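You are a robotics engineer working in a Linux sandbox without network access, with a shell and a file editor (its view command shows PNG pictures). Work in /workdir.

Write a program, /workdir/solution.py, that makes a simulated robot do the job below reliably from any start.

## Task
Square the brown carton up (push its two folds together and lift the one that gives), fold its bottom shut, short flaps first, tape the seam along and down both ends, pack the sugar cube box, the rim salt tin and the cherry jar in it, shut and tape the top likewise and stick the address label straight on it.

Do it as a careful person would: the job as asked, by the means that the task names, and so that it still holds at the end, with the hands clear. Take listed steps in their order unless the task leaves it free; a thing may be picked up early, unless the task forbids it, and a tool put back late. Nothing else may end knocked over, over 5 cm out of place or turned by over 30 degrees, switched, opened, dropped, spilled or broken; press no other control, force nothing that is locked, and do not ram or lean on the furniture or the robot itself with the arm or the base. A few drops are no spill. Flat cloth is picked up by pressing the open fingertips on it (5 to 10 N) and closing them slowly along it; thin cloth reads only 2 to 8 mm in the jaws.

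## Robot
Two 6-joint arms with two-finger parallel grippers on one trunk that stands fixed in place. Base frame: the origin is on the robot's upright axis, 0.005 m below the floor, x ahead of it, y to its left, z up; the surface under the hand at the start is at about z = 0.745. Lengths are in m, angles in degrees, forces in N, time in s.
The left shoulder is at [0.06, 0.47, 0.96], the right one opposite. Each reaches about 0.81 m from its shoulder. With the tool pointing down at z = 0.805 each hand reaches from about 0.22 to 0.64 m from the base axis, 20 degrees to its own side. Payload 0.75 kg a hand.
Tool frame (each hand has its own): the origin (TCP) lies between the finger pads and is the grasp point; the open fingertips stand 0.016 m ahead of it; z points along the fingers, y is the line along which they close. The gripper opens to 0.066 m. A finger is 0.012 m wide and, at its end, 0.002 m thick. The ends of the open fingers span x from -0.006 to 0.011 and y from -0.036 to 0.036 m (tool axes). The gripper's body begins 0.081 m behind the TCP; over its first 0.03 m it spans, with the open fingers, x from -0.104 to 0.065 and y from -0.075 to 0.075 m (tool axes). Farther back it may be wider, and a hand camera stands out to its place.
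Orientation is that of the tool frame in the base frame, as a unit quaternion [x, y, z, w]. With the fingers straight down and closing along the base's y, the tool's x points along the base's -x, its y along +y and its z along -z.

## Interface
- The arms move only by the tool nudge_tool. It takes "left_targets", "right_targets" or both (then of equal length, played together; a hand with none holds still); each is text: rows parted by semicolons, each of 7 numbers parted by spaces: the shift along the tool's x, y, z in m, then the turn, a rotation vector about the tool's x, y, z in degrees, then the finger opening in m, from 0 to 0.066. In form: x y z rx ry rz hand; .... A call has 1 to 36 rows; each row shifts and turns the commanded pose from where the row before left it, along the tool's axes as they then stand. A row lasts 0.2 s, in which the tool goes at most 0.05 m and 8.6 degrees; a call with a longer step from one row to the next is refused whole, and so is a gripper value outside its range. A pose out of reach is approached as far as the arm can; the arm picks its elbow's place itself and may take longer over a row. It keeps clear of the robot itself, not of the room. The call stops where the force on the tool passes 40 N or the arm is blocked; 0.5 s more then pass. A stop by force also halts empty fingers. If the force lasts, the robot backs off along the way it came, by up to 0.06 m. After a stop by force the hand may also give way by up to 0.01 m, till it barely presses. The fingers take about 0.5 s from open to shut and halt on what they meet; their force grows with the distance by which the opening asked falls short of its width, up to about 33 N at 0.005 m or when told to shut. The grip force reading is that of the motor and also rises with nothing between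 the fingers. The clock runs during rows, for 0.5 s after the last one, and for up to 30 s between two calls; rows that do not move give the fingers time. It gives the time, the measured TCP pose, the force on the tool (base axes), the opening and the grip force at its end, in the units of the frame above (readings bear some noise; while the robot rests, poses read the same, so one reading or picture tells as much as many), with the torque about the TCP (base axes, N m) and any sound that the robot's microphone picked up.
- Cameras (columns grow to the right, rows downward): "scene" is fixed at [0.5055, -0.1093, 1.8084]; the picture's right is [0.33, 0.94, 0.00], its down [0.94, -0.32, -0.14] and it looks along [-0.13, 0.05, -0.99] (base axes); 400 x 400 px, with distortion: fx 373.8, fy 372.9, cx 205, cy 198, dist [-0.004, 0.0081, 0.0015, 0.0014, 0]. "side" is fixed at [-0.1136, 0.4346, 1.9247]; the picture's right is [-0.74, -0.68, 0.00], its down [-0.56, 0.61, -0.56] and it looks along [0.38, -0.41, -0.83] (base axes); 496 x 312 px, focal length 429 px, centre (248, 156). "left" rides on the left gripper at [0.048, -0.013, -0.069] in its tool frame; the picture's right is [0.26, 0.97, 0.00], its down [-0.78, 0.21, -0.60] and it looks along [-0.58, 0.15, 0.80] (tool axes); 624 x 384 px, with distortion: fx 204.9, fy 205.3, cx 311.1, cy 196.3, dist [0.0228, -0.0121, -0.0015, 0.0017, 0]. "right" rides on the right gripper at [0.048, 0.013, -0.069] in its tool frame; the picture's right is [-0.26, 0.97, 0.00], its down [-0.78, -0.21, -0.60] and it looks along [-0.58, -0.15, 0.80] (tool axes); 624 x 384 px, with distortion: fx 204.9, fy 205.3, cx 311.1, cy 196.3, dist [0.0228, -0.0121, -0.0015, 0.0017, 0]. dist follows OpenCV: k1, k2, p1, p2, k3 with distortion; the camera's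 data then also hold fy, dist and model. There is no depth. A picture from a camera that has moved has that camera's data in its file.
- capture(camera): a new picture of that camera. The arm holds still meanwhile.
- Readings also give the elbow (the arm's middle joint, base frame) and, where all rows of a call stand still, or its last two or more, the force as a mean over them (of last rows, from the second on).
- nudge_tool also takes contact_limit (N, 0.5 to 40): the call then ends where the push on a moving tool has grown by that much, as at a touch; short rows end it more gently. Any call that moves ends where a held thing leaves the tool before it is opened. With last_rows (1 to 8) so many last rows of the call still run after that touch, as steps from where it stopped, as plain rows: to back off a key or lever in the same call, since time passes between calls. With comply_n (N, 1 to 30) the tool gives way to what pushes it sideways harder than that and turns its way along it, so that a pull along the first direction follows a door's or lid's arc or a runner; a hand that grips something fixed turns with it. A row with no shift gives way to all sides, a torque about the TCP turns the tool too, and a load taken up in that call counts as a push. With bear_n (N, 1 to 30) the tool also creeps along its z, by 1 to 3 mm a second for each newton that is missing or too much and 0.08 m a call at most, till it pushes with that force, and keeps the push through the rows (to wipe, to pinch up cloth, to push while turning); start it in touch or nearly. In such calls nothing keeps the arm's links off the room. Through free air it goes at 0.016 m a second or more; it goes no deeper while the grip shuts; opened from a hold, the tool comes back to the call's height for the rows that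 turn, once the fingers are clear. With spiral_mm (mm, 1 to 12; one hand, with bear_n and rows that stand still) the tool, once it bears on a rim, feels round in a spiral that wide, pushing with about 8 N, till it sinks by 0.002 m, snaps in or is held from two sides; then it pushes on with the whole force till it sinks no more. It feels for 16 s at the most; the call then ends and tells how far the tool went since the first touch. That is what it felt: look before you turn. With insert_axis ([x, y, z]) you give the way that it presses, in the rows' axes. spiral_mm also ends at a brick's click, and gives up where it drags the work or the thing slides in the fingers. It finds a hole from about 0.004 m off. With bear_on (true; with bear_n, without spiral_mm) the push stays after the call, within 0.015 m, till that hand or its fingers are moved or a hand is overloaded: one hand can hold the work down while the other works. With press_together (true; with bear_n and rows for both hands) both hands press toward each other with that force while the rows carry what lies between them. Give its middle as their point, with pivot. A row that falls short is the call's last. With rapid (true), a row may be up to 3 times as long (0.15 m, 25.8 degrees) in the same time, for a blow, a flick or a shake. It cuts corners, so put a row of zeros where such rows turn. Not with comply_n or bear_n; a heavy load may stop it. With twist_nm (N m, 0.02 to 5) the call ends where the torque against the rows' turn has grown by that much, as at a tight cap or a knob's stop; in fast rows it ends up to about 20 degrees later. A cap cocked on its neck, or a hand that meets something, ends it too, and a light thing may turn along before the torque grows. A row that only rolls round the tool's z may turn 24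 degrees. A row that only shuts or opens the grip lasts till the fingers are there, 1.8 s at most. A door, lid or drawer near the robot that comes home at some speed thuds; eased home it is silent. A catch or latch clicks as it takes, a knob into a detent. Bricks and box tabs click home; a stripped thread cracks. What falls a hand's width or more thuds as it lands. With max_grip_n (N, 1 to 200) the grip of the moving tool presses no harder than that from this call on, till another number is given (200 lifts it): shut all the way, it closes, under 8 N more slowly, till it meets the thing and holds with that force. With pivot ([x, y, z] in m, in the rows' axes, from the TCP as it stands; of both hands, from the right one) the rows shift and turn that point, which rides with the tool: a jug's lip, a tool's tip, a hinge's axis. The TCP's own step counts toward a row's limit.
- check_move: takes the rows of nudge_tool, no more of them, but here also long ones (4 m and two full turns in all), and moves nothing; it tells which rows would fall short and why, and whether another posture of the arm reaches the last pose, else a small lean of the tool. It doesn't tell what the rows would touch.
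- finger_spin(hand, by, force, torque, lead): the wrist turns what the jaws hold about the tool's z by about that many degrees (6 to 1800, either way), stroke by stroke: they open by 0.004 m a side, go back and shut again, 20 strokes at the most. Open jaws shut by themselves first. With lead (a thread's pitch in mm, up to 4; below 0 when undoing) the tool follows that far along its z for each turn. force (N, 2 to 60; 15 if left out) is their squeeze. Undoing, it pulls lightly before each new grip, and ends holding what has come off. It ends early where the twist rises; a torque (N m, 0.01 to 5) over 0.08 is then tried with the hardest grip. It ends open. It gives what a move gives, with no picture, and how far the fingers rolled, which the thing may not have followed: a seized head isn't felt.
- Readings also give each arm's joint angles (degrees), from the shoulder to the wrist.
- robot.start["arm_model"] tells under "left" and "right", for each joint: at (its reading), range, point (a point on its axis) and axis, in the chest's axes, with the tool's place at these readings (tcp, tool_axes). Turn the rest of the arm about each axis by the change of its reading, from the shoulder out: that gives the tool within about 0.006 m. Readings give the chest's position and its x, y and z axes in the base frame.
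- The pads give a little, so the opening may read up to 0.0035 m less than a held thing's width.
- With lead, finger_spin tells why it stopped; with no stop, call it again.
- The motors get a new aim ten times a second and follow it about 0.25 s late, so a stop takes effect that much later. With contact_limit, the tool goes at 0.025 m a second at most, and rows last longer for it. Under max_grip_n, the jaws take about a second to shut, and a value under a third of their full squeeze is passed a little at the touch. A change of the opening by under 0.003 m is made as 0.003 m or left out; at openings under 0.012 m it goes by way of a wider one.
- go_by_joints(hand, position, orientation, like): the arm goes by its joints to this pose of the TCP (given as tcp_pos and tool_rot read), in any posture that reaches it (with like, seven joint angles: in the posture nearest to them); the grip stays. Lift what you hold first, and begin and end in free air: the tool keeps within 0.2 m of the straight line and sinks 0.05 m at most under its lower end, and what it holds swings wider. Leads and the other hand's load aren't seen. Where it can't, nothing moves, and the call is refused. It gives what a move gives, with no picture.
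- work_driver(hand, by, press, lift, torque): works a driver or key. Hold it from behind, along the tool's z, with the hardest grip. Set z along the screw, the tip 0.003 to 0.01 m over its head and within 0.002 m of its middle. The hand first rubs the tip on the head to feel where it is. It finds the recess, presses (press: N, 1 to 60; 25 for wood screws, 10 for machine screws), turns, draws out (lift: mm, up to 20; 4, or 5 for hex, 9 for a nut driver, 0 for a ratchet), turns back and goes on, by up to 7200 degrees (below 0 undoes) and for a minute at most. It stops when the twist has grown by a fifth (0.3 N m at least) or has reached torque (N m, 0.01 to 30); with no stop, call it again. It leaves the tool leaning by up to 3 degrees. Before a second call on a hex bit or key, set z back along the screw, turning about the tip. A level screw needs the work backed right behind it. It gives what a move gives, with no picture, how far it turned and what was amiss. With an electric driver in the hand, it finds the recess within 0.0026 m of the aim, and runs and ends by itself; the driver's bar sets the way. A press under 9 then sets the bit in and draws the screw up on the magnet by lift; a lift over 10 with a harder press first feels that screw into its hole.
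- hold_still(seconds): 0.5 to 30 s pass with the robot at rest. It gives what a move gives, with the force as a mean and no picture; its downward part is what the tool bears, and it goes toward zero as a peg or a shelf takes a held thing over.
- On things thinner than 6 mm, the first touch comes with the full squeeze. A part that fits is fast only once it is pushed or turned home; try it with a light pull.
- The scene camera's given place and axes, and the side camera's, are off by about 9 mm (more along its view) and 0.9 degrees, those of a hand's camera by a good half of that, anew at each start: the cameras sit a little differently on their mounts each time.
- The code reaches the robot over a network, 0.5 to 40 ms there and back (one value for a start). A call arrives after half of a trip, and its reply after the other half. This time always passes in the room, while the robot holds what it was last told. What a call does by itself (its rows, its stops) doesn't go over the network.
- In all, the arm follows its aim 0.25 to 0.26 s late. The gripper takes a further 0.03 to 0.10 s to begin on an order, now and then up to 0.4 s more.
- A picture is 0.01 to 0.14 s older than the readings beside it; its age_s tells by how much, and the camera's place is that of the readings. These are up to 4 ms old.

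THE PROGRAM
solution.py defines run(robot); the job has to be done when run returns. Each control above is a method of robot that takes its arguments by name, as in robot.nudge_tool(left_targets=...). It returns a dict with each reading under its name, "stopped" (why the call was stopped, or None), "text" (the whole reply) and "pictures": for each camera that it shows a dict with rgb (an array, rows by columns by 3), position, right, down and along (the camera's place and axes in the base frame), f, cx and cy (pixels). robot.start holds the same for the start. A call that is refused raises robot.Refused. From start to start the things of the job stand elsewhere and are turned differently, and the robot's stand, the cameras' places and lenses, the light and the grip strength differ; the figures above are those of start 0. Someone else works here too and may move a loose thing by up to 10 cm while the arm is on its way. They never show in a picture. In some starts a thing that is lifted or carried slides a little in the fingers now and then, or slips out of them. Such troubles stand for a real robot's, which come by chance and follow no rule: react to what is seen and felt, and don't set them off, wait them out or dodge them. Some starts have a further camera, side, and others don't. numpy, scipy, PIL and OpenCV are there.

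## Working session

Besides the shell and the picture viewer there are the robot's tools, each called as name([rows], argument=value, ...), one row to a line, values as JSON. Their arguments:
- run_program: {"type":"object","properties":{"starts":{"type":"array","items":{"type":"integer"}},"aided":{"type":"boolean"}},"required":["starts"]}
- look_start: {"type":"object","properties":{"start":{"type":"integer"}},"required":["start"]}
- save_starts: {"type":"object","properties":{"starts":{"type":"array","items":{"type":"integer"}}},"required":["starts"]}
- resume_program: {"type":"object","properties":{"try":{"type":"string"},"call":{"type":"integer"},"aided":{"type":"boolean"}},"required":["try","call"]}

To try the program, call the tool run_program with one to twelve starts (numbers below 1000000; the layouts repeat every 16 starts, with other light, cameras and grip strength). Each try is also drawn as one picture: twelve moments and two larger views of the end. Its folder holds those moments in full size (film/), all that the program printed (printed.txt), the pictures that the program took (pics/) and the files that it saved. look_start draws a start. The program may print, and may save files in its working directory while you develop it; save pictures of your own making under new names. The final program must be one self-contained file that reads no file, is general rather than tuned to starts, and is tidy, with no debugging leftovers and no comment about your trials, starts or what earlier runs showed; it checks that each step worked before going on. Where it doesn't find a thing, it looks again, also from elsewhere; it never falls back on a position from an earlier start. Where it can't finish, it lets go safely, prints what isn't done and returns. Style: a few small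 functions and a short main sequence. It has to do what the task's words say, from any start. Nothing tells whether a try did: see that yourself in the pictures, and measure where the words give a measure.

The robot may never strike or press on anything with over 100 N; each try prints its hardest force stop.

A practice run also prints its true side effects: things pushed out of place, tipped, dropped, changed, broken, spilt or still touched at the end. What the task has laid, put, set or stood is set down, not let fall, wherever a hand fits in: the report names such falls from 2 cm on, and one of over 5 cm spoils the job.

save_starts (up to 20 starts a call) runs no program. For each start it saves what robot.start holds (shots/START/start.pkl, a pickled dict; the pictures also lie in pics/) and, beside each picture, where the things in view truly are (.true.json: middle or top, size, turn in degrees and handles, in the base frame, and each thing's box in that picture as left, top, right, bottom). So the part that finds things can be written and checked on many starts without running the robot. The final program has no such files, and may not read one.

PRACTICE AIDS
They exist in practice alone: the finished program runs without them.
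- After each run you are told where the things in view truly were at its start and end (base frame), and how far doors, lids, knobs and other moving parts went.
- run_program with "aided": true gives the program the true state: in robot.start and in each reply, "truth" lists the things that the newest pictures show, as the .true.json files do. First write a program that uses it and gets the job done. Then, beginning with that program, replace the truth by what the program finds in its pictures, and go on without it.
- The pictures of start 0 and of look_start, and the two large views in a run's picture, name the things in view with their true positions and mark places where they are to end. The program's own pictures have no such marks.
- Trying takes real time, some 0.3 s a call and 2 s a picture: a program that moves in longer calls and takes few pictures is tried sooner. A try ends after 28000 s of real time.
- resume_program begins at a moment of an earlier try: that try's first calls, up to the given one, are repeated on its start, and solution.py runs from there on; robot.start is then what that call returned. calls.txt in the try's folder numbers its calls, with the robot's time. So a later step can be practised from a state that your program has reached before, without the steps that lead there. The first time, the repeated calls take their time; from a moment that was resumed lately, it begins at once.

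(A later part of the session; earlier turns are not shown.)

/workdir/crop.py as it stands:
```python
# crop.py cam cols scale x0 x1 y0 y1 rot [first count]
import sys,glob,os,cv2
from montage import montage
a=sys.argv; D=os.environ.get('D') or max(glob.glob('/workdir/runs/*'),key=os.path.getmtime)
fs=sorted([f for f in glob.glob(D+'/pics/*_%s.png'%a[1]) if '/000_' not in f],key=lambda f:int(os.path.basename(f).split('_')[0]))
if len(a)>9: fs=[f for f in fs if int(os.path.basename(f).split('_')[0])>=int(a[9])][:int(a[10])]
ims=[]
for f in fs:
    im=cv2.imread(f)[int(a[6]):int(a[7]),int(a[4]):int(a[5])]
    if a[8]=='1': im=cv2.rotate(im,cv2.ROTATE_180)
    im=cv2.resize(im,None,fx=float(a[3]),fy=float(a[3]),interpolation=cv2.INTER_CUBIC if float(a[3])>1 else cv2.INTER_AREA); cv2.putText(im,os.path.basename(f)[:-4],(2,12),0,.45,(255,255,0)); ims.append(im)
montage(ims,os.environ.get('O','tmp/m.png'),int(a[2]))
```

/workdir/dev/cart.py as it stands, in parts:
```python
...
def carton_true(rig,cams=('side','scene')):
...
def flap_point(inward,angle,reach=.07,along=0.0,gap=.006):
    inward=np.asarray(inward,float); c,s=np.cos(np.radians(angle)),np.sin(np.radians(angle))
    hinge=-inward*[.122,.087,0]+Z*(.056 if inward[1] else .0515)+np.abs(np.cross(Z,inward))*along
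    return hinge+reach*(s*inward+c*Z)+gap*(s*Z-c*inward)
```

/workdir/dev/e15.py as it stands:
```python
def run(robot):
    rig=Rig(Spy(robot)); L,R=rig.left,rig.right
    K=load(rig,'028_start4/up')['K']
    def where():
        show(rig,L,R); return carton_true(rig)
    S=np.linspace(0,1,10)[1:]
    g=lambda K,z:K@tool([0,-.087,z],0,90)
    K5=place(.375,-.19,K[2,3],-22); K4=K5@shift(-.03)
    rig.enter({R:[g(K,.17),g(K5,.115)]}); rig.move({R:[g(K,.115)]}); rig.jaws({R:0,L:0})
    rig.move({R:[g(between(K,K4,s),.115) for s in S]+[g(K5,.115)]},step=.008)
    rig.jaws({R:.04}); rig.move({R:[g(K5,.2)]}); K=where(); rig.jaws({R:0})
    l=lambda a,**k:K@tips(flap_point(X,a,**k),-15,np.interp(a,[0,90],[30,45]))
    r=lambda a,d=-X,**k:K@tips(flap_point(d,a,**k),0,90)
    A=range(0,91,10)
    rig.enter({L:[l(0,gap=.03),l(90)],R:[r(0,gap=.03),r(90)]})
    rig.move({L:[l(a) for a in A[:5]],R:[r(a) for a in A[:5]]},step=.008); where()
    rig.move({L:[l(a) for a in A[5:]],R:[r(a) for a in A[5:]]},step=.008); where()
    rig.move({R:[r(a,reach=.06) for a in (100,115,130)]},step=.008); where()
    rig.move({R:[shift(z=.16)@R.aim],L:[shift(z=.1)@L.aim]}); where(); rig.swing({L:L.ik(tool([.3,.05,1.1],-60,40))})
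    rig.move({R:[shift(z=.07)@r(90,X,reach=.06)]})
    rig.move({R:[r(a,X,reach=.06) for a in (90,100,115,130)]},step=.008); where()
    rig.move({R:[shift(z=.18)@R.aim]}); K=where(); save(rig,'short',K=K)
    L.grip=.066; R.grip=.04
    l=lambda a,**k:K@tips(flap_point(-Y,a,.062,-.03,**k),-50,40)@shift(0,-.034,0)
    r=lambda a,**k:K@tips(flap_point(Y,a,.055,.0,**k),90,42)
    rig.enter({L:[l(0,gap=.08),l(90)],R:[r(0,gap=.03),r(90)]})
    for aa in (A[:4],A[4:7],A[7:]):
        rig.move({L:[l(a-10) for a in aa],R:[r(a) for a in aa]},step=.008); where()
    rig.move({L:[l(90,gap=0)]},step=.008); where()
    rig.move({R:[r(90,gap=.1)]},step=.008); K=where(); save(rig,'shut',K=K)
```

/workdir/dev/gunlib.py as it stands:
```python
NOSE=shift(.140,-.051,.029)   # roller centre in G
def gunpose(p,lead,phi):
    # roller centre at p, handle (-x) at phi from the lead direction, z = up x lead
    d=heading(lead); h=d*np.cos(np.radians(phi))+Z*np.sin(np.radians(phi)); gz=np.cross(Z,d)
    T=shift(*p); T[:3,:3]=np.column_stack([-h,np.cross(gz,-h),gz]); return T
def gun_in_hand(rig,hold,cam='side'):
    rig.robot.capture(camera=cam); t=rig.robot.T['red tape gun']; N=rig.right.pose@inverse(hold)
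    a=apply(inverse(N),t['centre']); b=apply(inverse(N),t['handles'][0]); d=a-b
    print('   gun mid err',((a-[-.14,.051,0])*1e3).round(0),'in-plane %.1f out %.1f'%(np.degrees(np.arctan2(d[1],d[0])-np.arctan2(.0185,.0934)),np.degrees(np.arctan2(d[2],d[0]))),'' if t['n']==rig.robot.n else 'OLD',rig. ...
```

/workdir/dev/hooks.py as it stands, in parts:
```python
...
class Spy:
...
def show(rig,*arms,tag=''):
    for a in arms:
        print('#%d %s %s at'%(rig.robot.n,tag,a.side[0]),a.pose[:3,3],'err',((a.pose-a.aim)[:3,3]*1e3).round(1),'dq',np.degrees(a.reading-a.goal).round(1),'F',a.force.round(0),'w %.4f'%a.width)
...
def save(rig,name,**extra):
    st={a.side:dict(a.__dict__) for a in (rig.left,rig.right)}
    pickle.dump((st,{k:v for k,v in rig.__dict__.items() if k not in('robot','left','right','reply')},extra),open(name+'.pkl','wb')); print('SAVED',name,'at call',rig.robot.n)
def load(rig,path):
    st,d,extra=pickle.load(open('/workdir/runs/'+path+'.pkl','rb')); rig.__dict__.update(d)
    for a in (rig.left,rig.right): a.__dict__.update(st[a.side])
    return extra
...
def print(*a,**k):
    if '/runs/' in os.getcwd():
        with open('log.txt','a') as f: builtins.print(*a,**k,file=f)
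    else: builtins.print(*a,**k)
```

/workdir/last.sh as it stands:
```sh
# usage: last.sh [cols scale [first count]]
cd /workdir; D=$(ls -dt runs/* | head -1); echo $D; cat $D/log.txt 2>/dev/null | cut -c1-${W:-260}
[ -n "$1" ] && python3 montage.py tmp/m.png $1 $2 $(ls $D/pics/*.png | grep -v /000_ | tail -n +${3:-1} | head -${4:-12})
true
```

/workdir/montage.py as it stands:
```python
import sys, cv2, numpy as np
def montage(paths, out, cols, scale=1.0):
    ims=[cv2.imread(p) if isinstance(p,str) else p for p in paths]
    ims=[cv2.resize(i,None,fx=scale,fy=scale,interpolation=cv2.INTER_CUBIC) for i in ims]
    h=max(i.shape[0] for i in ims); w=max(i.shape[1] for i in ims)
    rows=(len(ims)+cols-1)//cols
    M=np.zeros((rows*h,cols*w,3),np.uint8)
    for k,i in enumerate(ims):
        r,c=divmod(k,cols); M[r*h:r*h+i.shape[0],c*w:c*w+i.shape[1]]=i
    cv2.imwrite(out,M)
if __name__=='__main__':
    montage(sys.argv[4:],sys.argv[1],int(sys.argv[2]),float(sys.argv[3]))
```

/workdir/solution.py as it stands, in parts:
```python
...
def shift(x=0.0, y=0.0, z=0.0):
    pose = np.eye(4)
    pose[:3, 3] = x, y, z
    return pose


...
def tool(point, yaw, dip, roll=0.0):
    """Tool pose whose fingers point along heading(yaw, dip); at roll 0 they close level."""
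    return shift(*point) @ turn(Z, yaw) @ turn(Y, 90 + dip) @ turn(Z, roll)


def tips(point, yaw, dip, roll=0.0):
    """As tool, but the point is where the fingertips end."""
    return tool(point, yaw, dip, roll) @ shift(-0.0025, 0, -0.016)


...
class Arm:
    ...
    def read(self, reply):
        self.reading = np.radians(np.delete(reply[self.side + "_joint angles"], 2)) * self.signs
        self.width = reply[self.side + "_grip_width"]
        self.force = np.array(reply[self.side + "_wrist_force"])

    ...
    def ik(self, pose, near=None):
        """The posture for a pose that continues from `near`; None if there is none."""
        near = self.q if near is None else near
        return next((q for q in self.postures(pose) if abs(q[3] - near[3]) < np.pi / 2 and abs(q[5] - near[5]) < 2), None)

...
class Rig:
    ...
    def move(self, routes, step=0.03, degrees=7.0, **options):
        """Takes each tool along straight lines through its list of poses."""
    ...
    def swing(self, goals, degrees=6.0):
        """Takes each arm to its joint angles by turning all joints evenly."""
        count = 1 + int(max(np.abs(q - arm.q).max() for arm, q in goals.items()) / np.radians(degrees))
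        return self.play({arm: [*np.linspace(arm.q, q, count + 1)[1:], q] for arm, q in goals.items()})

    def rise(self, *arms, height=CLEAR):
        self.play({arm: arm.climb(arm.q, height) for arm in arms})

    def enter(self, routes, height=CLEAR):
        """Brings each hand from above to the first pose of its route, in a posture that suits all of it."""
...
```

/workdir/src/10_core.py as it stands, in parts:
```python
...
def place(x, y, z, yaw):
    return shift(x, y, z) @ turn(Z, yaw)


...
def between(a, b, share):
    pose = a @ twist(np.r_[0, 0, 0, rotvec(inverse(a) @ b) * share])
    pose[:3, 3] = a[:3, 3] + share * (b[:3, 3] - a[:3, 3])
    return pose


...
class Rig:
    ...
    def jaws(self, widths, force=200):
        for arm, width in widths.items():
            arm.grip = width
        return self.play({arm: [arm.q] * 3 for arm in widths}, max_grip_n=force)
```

resume_program(try="028_start4", call=60, aided=true)

```text
start 4: the program crashed; ended at 115 s after 24 calls; force stops 0; side effects: gift carton left bottom is still touched; gift carton right bottom is still touched; gift carton back bottom is still touched; picture: runs/030_start4/film.png
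truly, at the start (base frame, m): brown carton middle [0.401, -0.137, 0.744], turned -88.0 degrees; sugar cube box middle [0.337, 0.19, 0.759], turned 132.0 degrees; brown carton inside top [0.352, -0.139, 0.831], turned -88.0 degrees; rim salt tin middle [0.296, 0.061, 0.759], turned 123.0 degrees; cherry jar middle [0.429, 0.044, 0.772], turned 159.0 degrees; address label middle [0.541, 0.134, 0.817], turned -113.0 degrees; brown carton left bottom flap middle [0.305, -0.105, 0.751], turned to 0.0 degrees (shut 90.0, open 0.0); brown carton front bottom flap middle [0.302, -0.14, 0.744], turned to 0.0 degrees (shut 90.0, open 0.0); brown carton left wall middle [0.4, -0.102, 0.751], turned to 2.0 degrees (shut 90.0, open 0.0); brown carton back bottom flap middle [0.307, -0.31, 0.754], turned to 0.0 degrees (shut 90.0, open 0.0); brown carton back wall middle [0.406, -0.307, 0.754], turned to 178.0 degrees (shut 90.0, open 0.0); brown carton left top flap middle [0.495, -0.099, 0.751], turned to 0.0 degrees (shut 90.0, open 0.0); label feeder middle [0.565, 0.123, 0.78], turned -113.0 degrees; brown carton front top flap middle [0.5, -0.134, 0.744], turned to 0.0 degrees (shut 90.0, open 0.0); brown carton back top flap middle [0.505, -0.304, 0.754], turned to 0.0 degrees (shut 90.0, open 0.0)
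truly, at the end (base frame, m): brown carton middle [0.348, -0.273, 0.884], turned -22.0 degrees; sugar cube box middle [0.337, 0.19, 0.759], turned 132.0 degrees; brown carton inside top [0.38, -0.193, 0.933], turned -22.0 degrees; rim salt tin middle [0.296, 0.061, 0.759], turned 123.0 degrees; cherry jar middle [0.436, 0.049, 0.772], turned 161.0 degrees; address label middle [0.541, 0.134, 0.817], turned -113.0 degrees; brown carton right bottom flap middle [0.464, -0.225, 0.911], turned to 124.7 degrees (shut 90.0, open 0.0); brown carton left bottom flap middle [0.305, -0.163, 0.957], turned to 60.5 degrees (shut 90.0, open 0.0); brown carton right wall middle [0.496, -0.24, 0.884], turned to 87.7 degrees (shut 90.0, open 0.0); brown carton front bottom flap middle [0.348, -0.273, 0.983], turned to 0.0 degrees (shut 90.0, open 0.0); brown carton back wall middle [0.419, -0.115, 0.884], turned to 92.3 degrees (shut 90.0, open 0.0); brown carton left wall middle [0.271, -0.148, 0.884], turned to 87.7 degrees (shut 90.0, open 0.0); brown carton back bottom flap middle [0.419, -0.116, 0.983], turned to 1.4 degrees (shut 90.0, open 0.0); brown carton back top flap middle [0.419, -0.116, 0.785], turned to 1.4 degrees (shut 90.0, open 0.0); brown carton front top flap middle [0.348, -0.273, 0.785], turned to 0.2 degrees (shut 90.0, open 0.0); brown carton left top flap middle [0.271, -0.148, 0.789], turned to -0.0 degrees (shut 90.0, open 0.0)
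truly, parts that move: brown carton left bottom flap turns from 90 (shut) to 0 (open) degrees: 0 at the start, 0 to 60.5 on the way, 60.5 at the end; brown carton front bottom flap turns from 90 (shut) to 0 (open) degrees: 0 at the start, 0 to 0.7 on the way, 0 at the end; brown carton left wall turns from 90 (shut) to 0 (open) degrees: 2 at the start, 2 to 90.1 on the way, 87.7 at the end; brown carton back bottom flap turns from 90 (shut) to 0 (open) degrees: 0 at the start, 0 to 1.4 on the way, 1.4 at the end; brown carton back wall turns from 90 (shut) to 0 (open) degrees: 178 at the start, 89.9 to 178 on the way, 92.3 at the end; brown carton left top flap turns from 90 (shut) to 0 (open) degrees: 0 at the start, 0 to 0 on the way, -0 at the end; brown carton front top flap turns from 90 (shut) to 0 (open) degrees: 0 at the start, 0 to 1.2 on the way, 0.2 at the end; brown carton back top flap turns from 90 (shut) to 0 (open) degrees: 0 at the start, 0 to 1.4 on the way, 1.4 at the end
Traceback (most recent call last):
  File "solution.py", line 479, in run
    rig.move({R:[shift(z=.16)@R.aim],L:[shift(z=.1)@L.aim]}); where(); rig.swing({L:L.ik(tool([.3,.05,1.1],-60,40))})
    ~~~~~~~~^^^^^^^^^^^^^^^^^^^^^^^^^^^^^^^^^^^^^^^^^^^^^^^^
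  File "solution.py", line 304, in move
    raise Failed("the %s arm does not reach" % arm.side)
<run_path>.Failed: the left arm does not reach
```

```bash
cd /workdir && W=130 ./last.sh | sed 's/dq.*//' ; python3 crop.py side 6 1 130 370 40 312 0
```

```text
runs/030_start4
#8  l at [ 0.294 -0.025  1.309] err [-1.7 -0.3  1.5] 
#8  r at [ 0.343 -0.272  1.087] err [ 0.3 -1.3  2.7] 
   K [ 0.379 -0.192  0.884] yaw -21.4 tilt 0.0 th 88.0 res 0.7 BB=0 FB=0 LB=0 RB=0 BT=0 FT=0 LT=0 RT=0
#16  l at [ 0.287 -0.158  1.01 ] err [-6.7 -2.8  5.8] 
#16  r at [ 0.461 -0.227  1.014] err [ 3.9 -4.7  4.9] 
   K [ 0.376 -0.193  0.884] yaw -21.8 tilt 0.0 th 87.8 res 0.7 BB=0 FB=0 LB=31 RB=33 BT=0 FT=0 LT=0 RT=0
#19  l at [ 0.313 -0.172  0.986] err [-9.8 -4.4 31.5] 
#19  r at [ 0.434 -0.215  0.961] err [ 5.2 -3.6  4.1] 
   K [ 0.38  -0.195  0.884] yaw -22.2 tilt 0.0 th 87.8 res 0.6 BB=0 FB=0 LB=60 RB=83 BT=0 LT=0 RT=0
#22  l at [ 0.316 -0.171  0.986] err [-6.5 -3.4 31.7] 
#22  r at [ 0.448 -0.217  0.92 ] err [-0.5  1.6  2.2] 
   K [ 0.383 -0.194  0.884] yaw -22.1 tilt 0.0 th 87.7 res 0.7 BB=1 FB=0 LB=60 RB=124 BT=1 FT=0 RT=0
```

View /workdir/tmp/m.png

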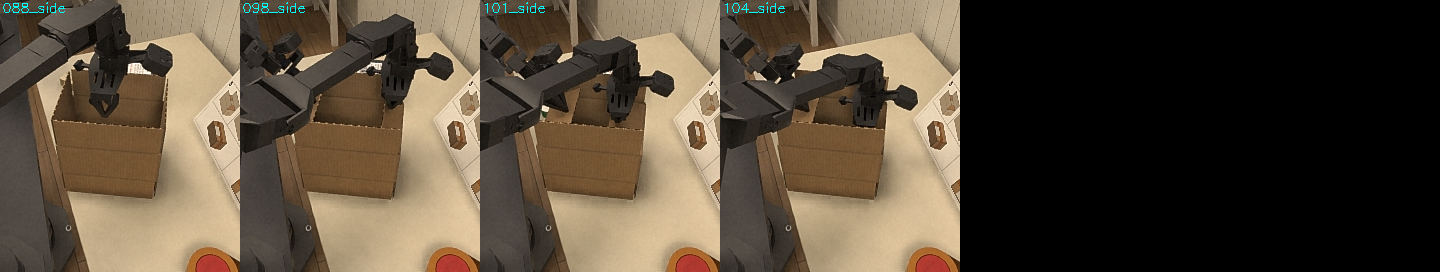

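```bash
cd /workdir && python3 - <<'E'
p='dev/e15.py'; s=open(p).read()
a=s.index("    l=lambda a,**k:K@tips(flap_point(X"); b=s.index("    L.grip=.066; R.grip=.04")
s=s[:a]+'''    l=lambda a,**k:K@tips(flap_point(X,a,**k),-4,np.interp(a,[0,90],[30,45]))
    r=lambda a,d=-X,**k:K@tips(flap_point(d,a,**k),0,90)
    A=range(0,91,10)
    rig.enter({L:[l(0,gap=.03),l(90)],R:[r(0,gap=.03),r(90)]})
    rig.move({L:[l(a) for a in A],R:[r(a) for a in A]},step=.008); where()
    rig.move({R:[r(a,reach=.06) for a in (100,115,135)]},step=.008); where()
    rig.move({R:[shift(z=.16)@R.aim],L:[l(0,gap=.03)]}); K=where(); rig.rise(L); rig.swing({L:L.ik(tool([.3,.1,1.15],-60,30))})
    rig.move({R:[r(20,X,reach=.075)]})
    rig.move({R:[r(a,X,reach=.06) for a in (45,60,75,90,100,115,135)]},step=.008); where()
    rig.move({R:[shift(z=.18)@R.aim]}); K=where(); save(rig,'short',K=K)
'''+s[b:]
open(p,'w').write(s)
E
cat src/*.py dev/hooks.py dev/cart.py dev/e15.py > solution.py
```

```text
(no output)
```

resume_program(try="028_start4", call=60, aided=true)

```text
start 4: the program crashed; ended at 99 s after 11 calls; force stops 0; side effects: none; picture: runs/031_start4/film.png
truly, at the start (base frame, m): brown carton middle [0.401, -0.137, 0.744], turned -88.0 degrees; sugar cube box middle [0.337, 0.19, 0.759], turned 132.0 degrees; brown carton inside top [0.352, -0.139, 0.831], turned -88.0 degrees; rim salt tin middle [0.296, 0.061, 0.759], turned 123.0 degrees; cherry jar middle [0.429, 0.044, 0.772], turned 159.0 degrees; address label middle [0.541, 0.134, 0.817], turned -113.0 degrees; brown carton left bottom flap middle [0.305, -0.105, 0.751], turned to 0.0 degrees (shut 90.0, open 0.0); brown carton front bottom flap middle [0.302, -0.14, 0.744], turned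 to 0.0 degrees (shut 90.0, open 0.0); brown carton left wall middle [0.4, -0.102, 0.751], turned to 2.0 degrees (shut 90.0, open 0.0); brown carton back bottom flap middle [0.307, -0.31, 0.754], turned to 0.0 degrees (shut 90.0, open 0.0); brown carton back wall middle [0.406, -0.307, 0.754], turned to 178.0 degrees (shut 90.0, open 0.0); brown carton left top flap middle [0.495, -0.099, 0.751], turned to 0.0 degrees (shut 90.0, open 0.0); label feeder middle [0.565, 0.123, 0.78], turned -113.0 degrees; brown carton front top flap middle [0.5, -0.134, 0.744], turned to 0.0 degrees (shut 90.0, open 0.0); brown carton back top flap middle [0.505, -0.304, 0.754], turned to 0.0 degrees (shut 90.0, open 0.0)
truly, at the end (base frame, m): brown carton middle [0.345, -0.271, 0.884], turned -21.0 degrees; sugar cube box middle [0.337, 0.19, 0.759], turned 132.0 degrees; brown carton inside top [0.376, -0.19, 0.933], turned -21.0 degrees; cherry jar middle [0.436, 0.049, 0.772], turned 161.0 degrees; address label middle [0.541, 0.134, 0.817], turned -113.0 degrees; brown carton front bottom flap middle [0.345, -0.271, 0.983], turned to 0.1 degrees (shut 90.0, open 0.0); brown carton left bottom flap middle [0.267, -0.148, 0.979], turned to -0.0 degrees (shut 90.0, open 0.0); brown carton right bottom flap middle [0.494, -0.236, 0.979], turned to 0.0 degrees (shut 90.0, open 0.0); brown carton back bottom flap middle [0.417, -0.113, 0.983], turned to 0.1 degrees (shut 90.0, open 0.0); brown carton left wall middle [0.267, -0.148, 0.884], turned to 86.5 degrees (shut 90.0, open 0.0); brown carton right wall middle [0.494, -0.236, 0.884], turned to 86.5 degrees (shut 90.0, open 0.0); brown carton back wall middle [0.417, -0.113, 0.884], turned to 93.5 degrees (shut 90.0, open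 0.0); brown carton front top flap middle [0.345, -0.271, 0.785], turned to 0.6 degrees (shut 90.0, open 0.0); brown carton left top flap middle [0.267, -0.148, 0.789], turned to -0.0 degrees (shut 90.0, open 0.0); brown carton right top flap middle [0.494, -0.236, 0.789], turned to -0.0 degrees (shut 90.0, open 0.0); brown carton back top flap middle [0.416, -0.114, 0.785], turned to 0.8 degrees (shut 90.0, open 0.0)
truly, parts that move: brown carton left bottom flap turns from 90 (shut) to 0 (open) degrees: 0 at the start, 0 to 0 on the way, -0 at the end; brown carton front bottom flap turns from 90 (shut) to 0 (open) degrees: 0 at the start, 0 to 0.6 on the way, 0.1 at the end; brown carton left wall turns from 90 (shut) to 0 (open) degrees: 2 at the start, 2 to 90.1 on the way, 86.5 at the end; brown carton back bottom flap turns from 90 (shut) to 0 (open) degrees: 0 at the start, 0 to 0.1 on the way, 0.1 at the end; brown carton back wall turns from 90 (shut) to 0 (open) degrees: 178 at the start, 89.9 to 178 on the way, 93.5 at the end; brown carton left top flap turns from 90 (shut) to 0 (open) degrees: 0 at the start, 0 to 0 on the way, -0 at the end; brown carton front top flap turns from 90 (shut) to 0 (open) degrees: 0 at the start, 0 to 1.2 on the way, 0.6 at the end; brown carton back top flap turns from 90 (shut) to 0 (open) degrees: 0 at the start, 0 to 0.8 on the way, 0.8 at the end
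Traceback (most recent call last):
  File "solution.py", line 475, in run
    rig.enter({L:[l(0,gap=.03),l(90)],R:[r(0,gap=.03),r(90)]})
    ~~~~~~~~~^^^^^^^^^^^^^^^^^^^^^^^^^^^^^^^^^^^^^^^^^^^^^^^^^
  File "solution.py", line 320, in enter
    raise Failed("the %s arm does not reach" % arm.side)
<run_path>.Failed: the left arm does not reach
```

```bash
cd /workdir && W=130 ./last.sh | sed 's/dq.*//' ; python3 crop.py side 6 1 130 370 40 260 0
```

```text
runs/031_start4
#8  l at [ 0.294 -0.025  1.309] err [-1.7 -0.3  1.5] 
#8  r at [ 0.344 -0.273  1.085] err [ 1.2 -2.2  1.6] 
   K [ 0.381 -0.192  0.884] yaw -21.1 tilt 0.0 th 86.5 res 0.7 BB=0 FB=0 LB=0 RB=0 BT=0 FT=0 LT=0 RT=0
```

View /workdir/tmp/m.png

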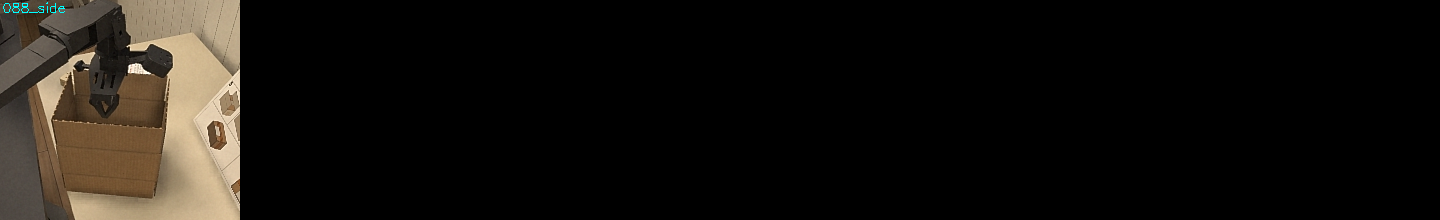

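```bash
cd /workdir && cat > dev/dry.py <<'E'
import sys,pickle,types
g={}; exec(compile(open('/workdir/solution.py').read(),'solution.py','exec'),g); np=g['np']
class R:
    Refused=KeyError; start=pickle.load(open('/workdir/shots/4/start.pkl','rb'))
    def capture(s,**k): return dict(text='',stopped=None,truth=[],pictures=s.start['pictures'])
def play(rig,paths,**o):
    for a,p in paths.items(): a.goal=a.reading=p[-1]-a.offset
    return True
Rig=g['Rig']; Rig.play=play; Rig.jump=lambda rig,a,q:play(rig,{a:[q]}); Rig.wait=lambda *a:0
g.update(show=lambda *a,**k:0,save=lambda *a,**k:0,snap=lambda *a:0,gun_in_hand=lambda *a,**k:0,carton_true=lambda rig,*a,**k:rig.expect,DRY=True)
g['run'](R()); print('dry ok')
E
cat > b.sh <<'E'
cd /workdir; cat src/*.py dev/hooks.py dev/cart.py dev/gunlib.py dev/$1.py > solution.py; [ -z "$2" ] && python3 dev/dry.py 2>&1 | grep -v "~~\|\^\^" | tail -n 12 | cut -c1-200; true
E
python3 - <<'E'
p='dev/e15.py'; s=open(p).read()
s=s.replace("-4,np.interp(a,[0,90],[30,45]))","-10,30)").replace("L:[l(0,gap=.03),l(90)]","L:[l(0,gap=.03),l(70)]").replace("{L:[l(a) for a in A],","{L:[l(min(a,70)) for a in A],").replace("K4=K5@shift(-.03)","K4=K5@shift(-.035); rig.expect=K5")
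open(p,'w').write(s)
E
sh b.sh e15
```

```text
dry ok
```

resume_program(try="028_start4", call=60, aided=true)

```text
start 4: the program ran to its end; ended at 159 s after 60 calls; force stops 5, the hardest at 41 N; side effects: gift carton back bottom is still touched; gift carton front bottom is still touched; picture: runs/032_start4/film.png
truly, at the start (base frame, m): brown carton middle [0.401, -0.137, 0.744], turned -88.0 degrees; sugar cube box middle [0.337, 0.19, 0.759], turned 132.0 degrees; brown carton inside top [0.352, -0.139, 0.831], turned -88.0 degrees; rim salt tin middle [0.296, 0.061, 0.759], turned 123.0 degrees; cherry jar middle [0.429, 0.044, 0.772], turned 159.0 degrees; address label middle [0.541, 0.134, 0.817], turned -113.0 degrees; brown carton left bottom flap middle [0.305, -0.105, 0.751], turned to 0.0 degrees (shut 90.0, open 0.0); brown carton front bottom flap middle [0.302, -0.14, 0.744], turned to 0.0 degrees (shut 90.0, open 0.0); brown carton left wall middle [0.4, -0.102, 0.751], turned to 2.0 degrees (shut 90.0, open 0.0); brown carton back bottom flap middle [0.307, -0.31, 0.754], turned to 0.0 degrees (shut 90.0, open 0.0); brown carton back wall middle [0.406, -0.307, 0.754], turned to 178.0 degrees (shut 90.0, open 0.0); brown carton left top flap middle [0.495, -0.099, 0.751], turned to 0.0 degrees (shut 90.0, open 0.0); label feeder middle [0.565, 0.123, 0.78], turned -113.0 degrees; brown carton front top flap middle [0.5, -0.134, 0.744], turned to 0.0 degrees (shut 90.0, open 0.0); brown carton back top flap middle [0.505, -0.304, 0.754], turned to 0.0 degrees (shut 90.0, open 0.0)
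truly, at the end (base frame, m): brown carton middle [0.513, -0.313, 0.931], turned -4.0 degrees; sugar cube box middle [0.337, 0.19, 0.759], turned 132.0 degrees; brown carton inside top [0.52, -0.216, 0.954], turned -4.0 degrees; rim salt tin middle [0.296, 0.061, 0.759], turned 123.0 degrees; cherry jar middle [0.436, 0.049, 0.772], turned 161.0 degrees; address label middle [0.541, 0.134, 0.817], turned -113.0 degrees; brown carton back bottom flap middle [0.529, -0.122, 0.977], turned to 3.2 degrees (shut 90.0, open 0.0); brown carton front bottom flap middle [0.517, -0.284, 1.025], turned to 2.2 degrees (shut 90.0, open 0.0); brown carton back wall middle [0.525, -0.147, 0.882], turned to 91.0 degrees (shut 90.0, open 0.0); brown carton left bottom flap middle [0.423, -0.199, 0.993], turned to 31.6 degrees (shut 90.0, open 0.0); brown carton right bottom flap middle [0.604, -0.216, 0.97], turned to 67.1 degrees (shut 90.0, open 0.0); brown carton left wall middle [0.398, -0.222, 0.909], turned to 89.0 degrees (shut 90.0, open 0.0); brown carton back top flap middle [0.522, -0.175, 0.787], turned to -0.2 degrees (shut 90.0, open 0.0); brown carton front top flap middle [0.509, -0.341, 0.836], turned to 1.0 degrees (shut 90.0, open 0.0); brown carton left top flap middle [0.394, -0.249, 0.818], turned to -0.0 degrees (shut 90.0, open 0.0); brown carton right top flap middle [0.637, -0.265, 0.813], turned to -0.0 degrees (shut 90.0, open 0.0)
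truly, parts that move: brown carton left bottom flap turns from 90 (shut) to 0 (open) degrees: 0 at the start, 0 to 60.1 on the way, 31.6 at the end; brown carton front bottom flap turns from 90 (shut) to 0 (open) degrees: 0 at the start, 0 to 2.2 on the way, 2.2 at the end; brown carton left wall turns from 90 (shut) to 0 (open) degrees: 2 at the start, 2 to 90.1 on the way, 89 at the end; brown carton back bottom flap turns from 90 (shut) to 0 (open) degrees: 0 at the start, -0.2 to 3.2 on the way, 3.2 at the end; brown carton back wall turns from 90 (shut) to 0 (open) degrees: 178 at the start, 89.9 to 178 on the way, 91 at the end; brown carton left top flap turns from 90 (shut) to 0 (open) degrees: 0 at the start, 0 to 0 on the way, -0 at the end; brown carton front top flap turns from 90 (shut) to 0 (open) degrees: 0 at the start, -1.3 to 1.2 on the way, 1 at the end; brown carton back top flap turns from 90 (shut) to 0 (open) degrees: 0 at the start, -0.9 to 2.6 on the way, -0.2 at the end
```

```bash
cd /workdir && W=130 ./last.sh | sed 's/dq.*//' ; python3 crop.py side 6 1 130 370 40 260 0
```

```text
runs/032_start4
#8  l at [ 0.294 -0.025  1.309] err [-1.7 -0.3  1.5] 
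#8  r at [ 0.343 -0.272  1.085] err [ 0.2 -1.3  1.5] 
   K [ 0.379 -0.192  0.884] yaw -21.2 tilt 0.0 th 87.8 res 0.7 BB=0 FB=0 LB=0 RB=0 BT=0 FT=0 LT=0 RT=0
#16  l at [ 0.307 -0.168  0.986] err [-6.3 -4.  10.8] 
#16  r at [ 0.432 -0.212  0.96 ] err [ 2.6 -0.8  2.7] 
   K [ 0.377 -0.192  0.884] yaw -21.6 tilt 0.0 th 87.7 res 0.7 BB=0 FB=0 LB=60 RB=85 BT=1 FT=0 LT=0 RT=0
#19  l at [ 0.313 -0.166  0.986] err [-0.4 -1.8 11.3] 
#19  r at [ 0.451 -0.218  0.915] err [-0.3  2.1  2.2] 
   K [ 0.384 -0.191  0.884] yaw -21.2 tilt 0.0 th 89.1 res 0.7 BB=0 FB=0 LB=59 RB=130 BT=2 FT=0 RT=0
#22  l at [ 0.225 -0.13   1.016] err [-0.6  0.7  0. ] 
#22  r at [ 0.452 -0.22   1.073] err [ 1.2 -0.2 -0.2] 
   K [ 0.394 -0.196  0.884] yaw -21.4 tilt 0.0 th 88.5 res 0.6 BB=0 FB=0 LB=31 RB=67 BT=1 LT=0 RT=0
  #28 nudge_tool stopped in row 17 (right hand): the force on the tool passed its limit at 41 N (the readings are from after the s
#29  l at [0.3  0.1  1.15] err [0.4 0.3 0.5] 
#29  r at [ 0.339 -0.166  0.953] err [-0.1 -0.1  0.5] 
   K [ 0.456 -0.219  0.884] yaw -22.5 tilt 0.0 th 87.5 res 0.7 BB=0 FB=0 LB=31 RB=67 BT=2 FT=-1 LT=0
#32  l at [0.3  0.1  1.15] err [0.4 0.3 0.5] 
#32  r at [ 0.339 -0.166  1.131] err [-0.2 -0.2 -1.1] 
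   K [ 0.456 -0.22   0.884] yaw -22.4 tilt 0.0 th 87.5 res 0.7 BB=0 FB=0 LB=31 RB=67 BT=2 FT=0 LT=0
SAVED short at call 34
  #39 nudge_tool stopped in row 12 (left hand): the force on the tool passed its limit at 40 N (the readings are from after the st
#41  l at [ 0.453 -0.108  0.999] err [ 1.2  0.7 -1.1] 
#41  r at [ 0.43  -0.324  1.004] err [-0.3  0.2  0. ] 
   K [ 0.493 -0.22   0.884] yaw -3.2 tilt 0.0 th 88.8 res 0.7 BB=3 FB=2 LB=31 RB=67 BT=0 FT=0 LT=0
  #44 nudge_tool stopped in row 5 (left hand): the force on the tool passed its limit at 40 N (the readings are from after the sto
#46  l at [ 0.459 -0.109  1.004] err [ 0.3 -0.1  0.4] 
#46  r at [ 0.437 -0.325  1.   ] err [-0.6  0.3 -0. ] 
   K [ 0.495 -0.219  0.884] yaw -2.9 tilt 0.0 th 88.8 res 0.7 BB=3 FB=2 LB=31 RB=67 BT=0 FT=0 LT=0
  #49 nudge_tool stopped in row 5 (left hand): the force on the tool passed its limit at 40 N (the readings are from after the sto
#51  l at [ 0.466 -0.11   0.998] err [ 0.  -0.1 -1.5] 
#51  r at [ 0.444 -0.326  0.992] err [-0.6  0.3 -0. ] 
   K [ 0.499 -0.221  0.884] yaw -3.1 tilt 0.0 th 88.8 res 0.7 BB=2 FB=2 LB=31 RB=67 BT=0 FT=0 LT=0
  #54 nudge_tool stopped in row 8 (left hand): the force on the tool passed its limit at 40 N (the readings are from after the sto
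#55  l at [ 0.467 -0.123  0.981] err [ 0.9  0.8 -1.5] 
#55  r at [ 0.449 -0.342  0.991] err [  4.4 -15.3  -1.3] 
   K [ 0.499 -0.233  0.884] yaw -1.2 tilt 0.0 th 88.8 res 0.7 BB=2 FB=2 LB=31 RB=67 BT=0 FT=1 LT=0
#58  l at [ 0.497 -0.099  0.978] err [30.3 25.3 -4.8] 
#58  r at [ 0.455 -0.296  1.053] err [ 16.2 -37.5   1. ] 
   K [ 0.519 -0.23   0.906] yaw -3.6 tilt 16.5 th 89.0 res 0.6 BB=3 FB=2 LB=31 RB=67 BT=0 FT=1 LT=0 RT=0
SAVED shut at call 60
```

View /workdir/tmp/m.png

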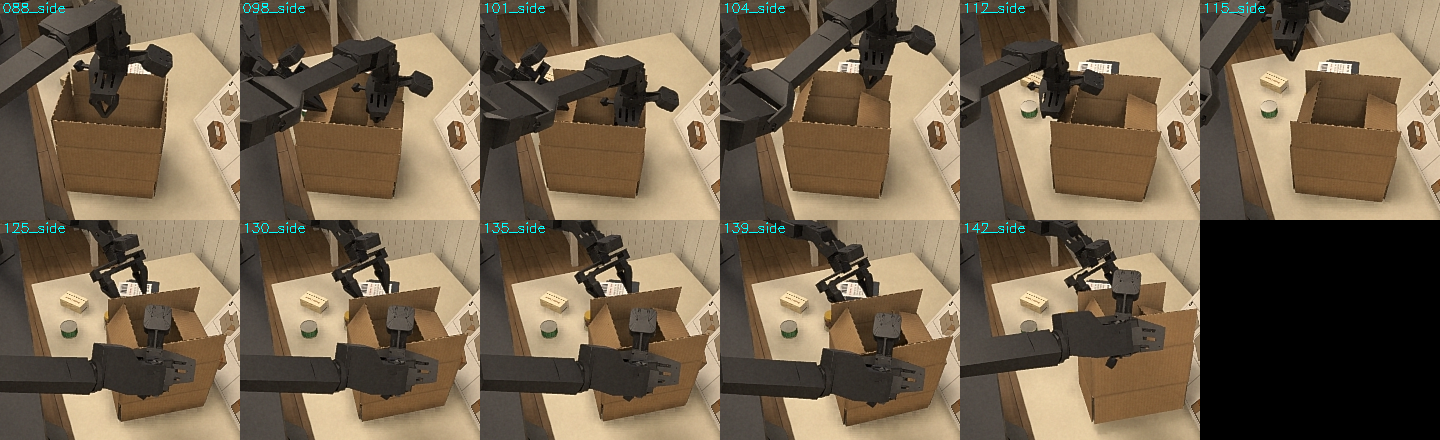

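```bash
cd /workdir && cat > dev/e16.py <<'E'
def run(robot):
    rig=Rig(Spy(robot)); L,R=rig.left,rig.right
    K=rig.expect=load(rig,'032_start4/short')['K']
    def where():
        show(rig,R); return carton_true(rig)
    c=lambda w,z:K@tips([.126-w/2,.03,.0515+z],90,72)
    R.grip=.066; rig.enter({R:[c(.072,.1),c(.07,-.04)]},1.1)
    rig.move({R:[c(.072,-.04)]},step=.008); where()
    for w in (.04,.025,.012):
        R.grip=w; rig.move({R:[c(w,-.04)]*3},step=.008); where()
    R.grip=.066; rig.move({R:[c(.07,-.04)]*2+[c(.07,.12)]},step=.01); K=where()
    R.grip=.0
    r=lambda a,**k:K@tips(flap_point(X,a,**k),0,min(a+10,90))
    rig.enter({R:[r(31,gap=.03),r(90)]})
    for aa in ((31,45),(60,),(75,90,110,130)):
        rig.move({R:[r(a,gap=.002) for a in aa]},step=.008); where()
    rig.move({R:[shift(z=.16)@R.aim]}); K=where(); save(rig,'short',K=K)
E
sh b.sh e16
```

```text
dry ok
```

resume_program(try="032_start4", call=94, aided=true)

```text
start 4: the program ran to its end; ended at 169 s after 33 calls; force stops 1, the hardest at 41 N; side effects: none; picture: runs/033_start4/film.png
truly, at the start (base frame, m): brown carton middle [0.401, -0.137, 0.744], turned -88.0 degrees; sugar cube box middle [0.337, 0.19, 0.759], turned 132.0 degrees; brown carton inside top [0.352, -0.139, 0.831], turned -88.0 degrees; rim salt tin middle [0.296, 0.061, 0.759], turned 123.0 degrees; cherry jar middle [0.429, 0.044, 0.772], turned 159.0 degrees; address label middle [0.541, 0.134, 0.817], turned -113.0 degrees; brown carton left bottom flap middle [0.305, -0.105, 0.751], turned to 0.0 degrees (shut 90.0, open 0.0); brown carton front bottom flap middle [0.302, -0.14, 0.744], turned to 0.0 degrees (shut 90.0, open 0.0); brown carton left wall middle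 [0.4, -0.102, 0.751], turned to 2.0 degrees (shut 90.0, open 0.0); brown carton back bottom flap middle [0.307, -0.31, 0.754], turned to 0.0 degrees (shut 90.0, open 0.0); brown carton back wall middle [0.406, -0.307, 0.754], turned to 178.0 degrees (shut 90.0, open 0.0); brown carton left top flap middle [0.495, -0.099, 0.751], turned to 0.0 degrees (shut 90.0, open 0.0); label feeder middle [0.565, 0.123, 0.78], turned -113.0 degrees; brown carton front top flap middle [0.5, -0.134, 0.744], turned to 0.0 degrees (shut 90.0, open 0.0); brown carton back top flap middle [0.505, -0.304, 0.754], turned to 0.0 degrees (shut 90.0, open 0.0)
truly, at the end (base frame, m): brown carton middle [0.41, -0.296, 0.884], turned -21.0 degrees; sugar cube box middle [0.337, 0.19, 0.759], turned 132.0 degrees; brown carton inside top [0.442, -0.215, 0.933], turned -21.0 degrees; rim salt tin middle [0.296, 0.061, 0.759], turned 123.0 degrees; cherry jar middle [0.436, 0.049, 0.772], turned 161.0 degrees; address label middle [0.541, 0.134, 0.817], turned -113.0 degrees; brown carton left bottom flap middle [0.368, -0.188, 0.95], turned to 70.4 degrees (shut 90.0, open 0.0); brown carton front bottom flap middle [0.41, -0.296, 0.983], turned to -0.0 degrees (shut 90.0, open 0.0); brown carton back bottom flap middle [0.479, -0.136, 0.983], turned to -0.3 degrees (shut 90.0, open 0.0); brown carton right bottom flap middle [0.521, -0.244, 0.951], turned to 69.1 degrees (shut 90.0, open 0.0); brown carton left wall middle [0.331, -0.172, 0.884], turned to 87.7 degrees (shut 90.0, open 0.0); brown carton back wall middle [0.479, -0.136, 0.884], turned to 92.3 degrees (shut 90.0, open 0.0); brown carton right wall middle [0.558, -0.26, 0.884], turned to 87.7 degrees (shut 90.0, open 0.0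); brown carton left top flap middle [0.331, -0.172, 0.789], turned to -0.0 degrees (shut 90.0, open 0.0); brown carton front top flap middle [0.41, -0.295, 0.785], turned to 0.6 degrees (shut 90.0, open 0.0); brown carton back top flap middle [0.479, -0.137, 0.785], turned to 0.6 degrees (shut 90.0, open 0.0)
truly, parts that move: brown carton left bottom flap turns from 90 (shut) to 0 (open) degrees: 0 at the start, 0 to 135.3 on the way, 70.4 at the end; brown carton front bottom flap turns from 90 (shut) to 0 (open) degrees: 0 at the start, 0 to 0.7 on the way, -0 at the end; brown carton left wall turns from 90 (shut) to 0 (open) degrees: 2 at the start, 2 to 90.1 on the way, 87.7 at the end; brown carton back bottom flap turns from 90 (shut) to 0 (open) degrees: 0 at the start, -0.3 to 0.1 on the way, -0.3 at the end; brown carton back wall turns from 90 (shut) to 0 (open) degrees: 178 at the start, 89.9 to 178 on the way, 92.3 at the end; brown carton left top flap turns from 90 (shut) to 0 (open) degrees: 0 at the start, 0 to 0 on the way, -0 at the end; brown carton front top flap turns from 90 (shut) to 0 (open) degrees: 0 at the start, -4.7 to 1.2 on the way, 0.6 at the end; brown carton back top flap turns from 90 (shut) to 0 (open) degrees: 0 at the start, 0 to 6.3 on the way, 0.6 at the end
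```

```bash
cd /workdir && W=130 ./last.sh | sed 's/dq.*F/F/' ; python3 crop.py side 5 1 170 410 40 260 0
```

```text
runs/033_start4
#4  r at [ 0.563 -0.229  0.95 ] err [13.9 -0.  38.1] F [20.  6. 33.] w 0.0659
   K [ 0.468 -0.218  0.891] yaw -22.5 tilt 4.1 th 87.7 res 0.5 BB=0 FB=0 LB=31 RB=100 BT=6 FT=-4 RT=0
#7  r at [ 0.573 -0.232  0.952] err [ 8.9  2.7 40.4] F [-18.  -5.  17.] w 0.0407
   K [ 0.467 -0.217  0.89 ] yaw -22.4 tilt 3.4 th 87.7 res 0.6 BB=0 FB=0 LB=31 RB=100 BT=6 FT=-4 RT=0
#10  r at [ 0.579 -0.235  0.952] err [ 8.2  2.8 40.1] F [-18.  -8.  17.] w 0.0259
   K [ 0.466 -0.217  0.89 ] yaw -22.5 tilt 3.3 th 87.7 res 0.7 BB=0 FB=0 LB=31 RB=101 BT=6 FT=-4 RT=0
#13  r at [ 0.585 -0.237  0.952] err [ 7.9  2.9 40.7] F [-19.  -8.  17.] w 0.0144
   K [ 0.467 -0.217  0.891] yaw -22.4 tilt 3.6 th 87.7 res 0.7 BB=0 FB=0 LB=31 RB=103 BT=6 FT=-4 RT=0
#16  r at [ 0.549 -0.229  1.074] err [-0.9 -0.3  2.6] F [-25. -11. -13.] w 0.0659
   K [ 0.456 -0.222  0.884] yaw -20.1 tilt 0.0 th 87.7 res 0.7 BB=0 FB=0 LB=31 RB=69 BT=1 FT=0 RT=0
#22  r at [ 0.38  -0.192  1.002] err [-0.3  2.3  1.1] F [ -9. -11.  -1.] w 0.0000
   K [ 0.462 -0.223  0.884] yaw -20.5 tilt 0.0 th 87.5 res 0.7 BB=0 FB=0 LB=42 RB=69 BT=1 FT=0 LT=0
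#25  r at [ 0.393 -0.197  0.99 ] err [-1.4  2.3  2. ] F [-11.  -8.  -0.] w 0.0000
   K [ 0.462 -0.223  0.884] yaw -20.4 tilt 0.0 th 87.5 res 0.7 BB=0 FB=0 LB=56 RB=69 BT=1 FT=0 LT=0
#28  r at [ 0.395 -0.199  0.91 ] err [0.1 0.6 2.1] F [4. 2. 9.] w 0.0000
   K [ 0.461 -0.224  0.884] yaw -20.3 tilt 0.0 th 87.7 res 0.7 BB=0 FB=0 LB=135 RB=69 BT=0 FT=0 LT=0 RT=0
#31  r at [ 0.394 -0.199  1.068] err [-1.   1.5  0.1] F [-13. -13.  -9.] w 0.0000
   K [ 0.445 -0.216  0.884] yaw -21.1 tilt 0.0 th 87.7 res 0.7 BB=0 FB=0 LB=70 RB=69 BT=0 FT=0 LT=0
SAVED short at call 33
```

```bash
cd /workdir && cat > dev/e17.py <<'E'
def run(robot):
    rig=Rig(Spy(robot)); L,R=rig.left,rig.right
    K=load(rig,'033_start4/short')['K']
    def where():
        show(rig,L,R); return carton_true(rig)
    S=np.linspace(0,1,10)[1:]
    g=lambda K,z:K@tool([0,-.087,z],0,90)
    K5=rig.expect=place(.375,-.185,K[2,3],-25); R.grip=.05
    rig.enter({R:[g(K,.17),g(K5,.115)]},1.1); rig.move({R:[g(K,.115)]}); rig.jaws({R:0,L:.066})
    rig.move({R:[g(between(K,K5,s),.115) for s in S]},step=.008)
    rig.jaws({R:.04}); rig.move({R:[g(K5,.2)]}); K=where(); save(rig,'short',K=K)
    L.grip=R.grip=.05
    l=lambda a,**k:K@tips(flap_point(-Y,a,.07,0,**k),-80,np.interp(a,[0,60],[10,40]))
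    r=lambda a,**k:K@tips(flap_point(Y,a,.07,.0,**k),90,np.interp(a,[0,60],[30,45]))
    rig.enter({L:[l(0,gap=.04),l(90)],R:[r(0,gap=.03),r(90)]})
    for a in (0,8,16,24,36,50,70,90):
        rig.move({L:[l(a)],R:[r(a)]},step=.008); where()
    save(rig,'shut',K=K)
E
sh b.sh e17
```

```text
Traceback (most recent call last):
  File "/workdir/dev/dry.py", line 11, in <module>
    g['run'](R()); print('dry ok')
  File "solution.py", line 484, in run
    rig.enter({L:[l(0,gap=.04),l(90)],R:[r(0,gap=.03),r(90)]})
  File "solution.py", line 320, in enter
    raise Failed("the %s arm does not reach" % arm.side)
Failed: the left arm does not reach
```

```bash
cd /workdir && sed -i 's/L.grip=R.grip=.05/L.grip=0; R.grip=.05/; s/,-80,np.interp/,-58,np.interp/' dev/e17.py && sh b.sh e17
```

```text
dry ok
```

resume_program(try="033_start4", call=127, aided=true)

```text
start 4: the program ran to its end; ended at 213 s after 44 calls; force stops 2, the hardest at 40 N; side effects: gift carton back bottom is still touched; gift carton front bottom is still touched; picture: runs/034_start4/film.png
truly, at the start (base frame, m): brown carton middle [0.401, -0.137, 0.744], turned -88.0 degrees; sugar cube box middle [0.337, 0.19, 0.759], turned 132.0 degrees; brown carton inside top [0.352, -0.139, 0.831], turned -88.0 degrees; rim salt tin middle [0.296, 0.061, 0.759], turned 123.0 degrees; cherry jar middle [0.429, 0.044, 0.772], turned 159.0 degrees; address label middle [0.541, 0.134, 0.817], turned -113.0 degrees; brown carton left bottom flap middle [0.305, -0.105, 0.751], turned to 0.0 degrees (shut 90.0, open 0.0); brown carton front bottom flap middle [0.302, -0.14, 0.744], turned to 0.0 degrees (shut 90.0, open 0.0); brown carton left wall middle [0.4, -0.102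, 0.751], turned to 2.0 degrees (shut 90.0, open 0.0); brown carton back bottom flap middle [0.307, -0.31, 0.754], turned to 0.0 degrees (shut 90.0, open 0.0); brown carton back wall middle [0.406, -0.307, 0.754], turned to 178.0 degrees (shut 90.0, open 0.0); brown carton left top flap middle [0.495, -0.099, 0.751], turned to 0.0 degrees (shut 90.0, open 0.0); label feeder middle [0.565, 0.123, 0.78], turned -113.0 degrees; brown carton front top flap middle [0.5, -0.134, 0.744], turned to 0.0 degrees (shut 90.0, open 0.0); brown carton back top flap middle [0.505, -0.304, 0.754], turned to 0.0 degrees (shut 90.0, open 0.0)
truly, at the end (base frame, m): brown carton middle [0.398, -0.23, 0.884], turned -38.0 degrees; sugar cube box middle [0.337, 0.19, 0.759], turned 132.0 degrees; brown carton inside top [0.451, -0.161, 0.934], turned -38.0 degrees; rim salt tin middle [0.296, 0.061, 0.759], turned 123.0 degrees; cherry jar middle [0.436, 0.049, 0.772], turned 161.0 degrees; address label middle [0.541, 0.134, 0.817], turned -113.0 degrees; brown carton back bottom flap middle [0.503, -0.097, 0.983], turned to 5.2 degrees (shut 90.0, open 0.0); brown carton front bottom flap middle [0.398, -0.229, 0.983], turned to 1.6 degrees (shut 90.0, open 0.0); brown carton left bottom flap middle [0.387, -0.112, 0.95], turned to 70.4 degrees (shut 90.0, open 0.0); brown carton back wall middle [0.505, -0.093, 0.884], turned to 90.6 degrees (shut 90.0, open 0.0); brown carton right bottom flap middle [0.516, -0.211, 0.951], turned to 69.4 degrees (shut 90.0, open 0.0); brown carton left wall middle [0.355, -0.087, 0.884], turned to 89.4 degrees (shut 90.0, open 0.0); brown carton front top flap middle [0.397, -0.23, 0.785], turned to -1.5 degrees (shut 90.0, open 0.0); brown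 carton right wall middle [0.548, -0.236, 0.884], turned to 89.4 degrees (shut 90.0, open 0.0); brown carton left top flap middle [0.356, -0.087, 0.789], turned to -0.0 degrees (shut 90.0, open 0.0); brown carton back top flap middle [0.505, -0.094, 0.786], turned to 1.5 degrees (shut 90.0, open 0.0)
truly, parts that move: brown carton left bottom flap turns from 90 (shut) to 0 (open) degrees: 0 at the start, 0 to 135.3 on the way, 70.4 at the end; brown carton front bottom flap turns from 90 (shut) to 0 (open) degrees: 0 at the start, -0.6 to 6.9 on the way, 1.6 at the end; brown carton left wall turns from 90 (shut) to 0 (open) degrees: 2 at the start, 2 to 90 on the way, 89.4 at the end; brown carton back bottom flap turns from 90 (shut) to 0 (open) degrees: 0 at the start, -0.3 to 6.9 on the way, 5.2 at the end; brown carton back wall turns from 90 (shut) to 0 (open) degrees: 178 at the start, 90 to 178 on the way, 90.6 at the end; brown carton left top flap turns from 90 (shut) to 0 (open) degrees: 0 at the start, 0 to 0 on the way, -0 at the end; brown carton front top flap turns from 90 (shut) to 0 (open) degrees: 0 at the start, -4.7 to 0.6 on the way, -1.5 at the end; brown carton back top flap turns from 90 (shut) to 0 (open) degrees: 0 at the start, 0 to 6.3 on the way, 1.5 at the end
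```

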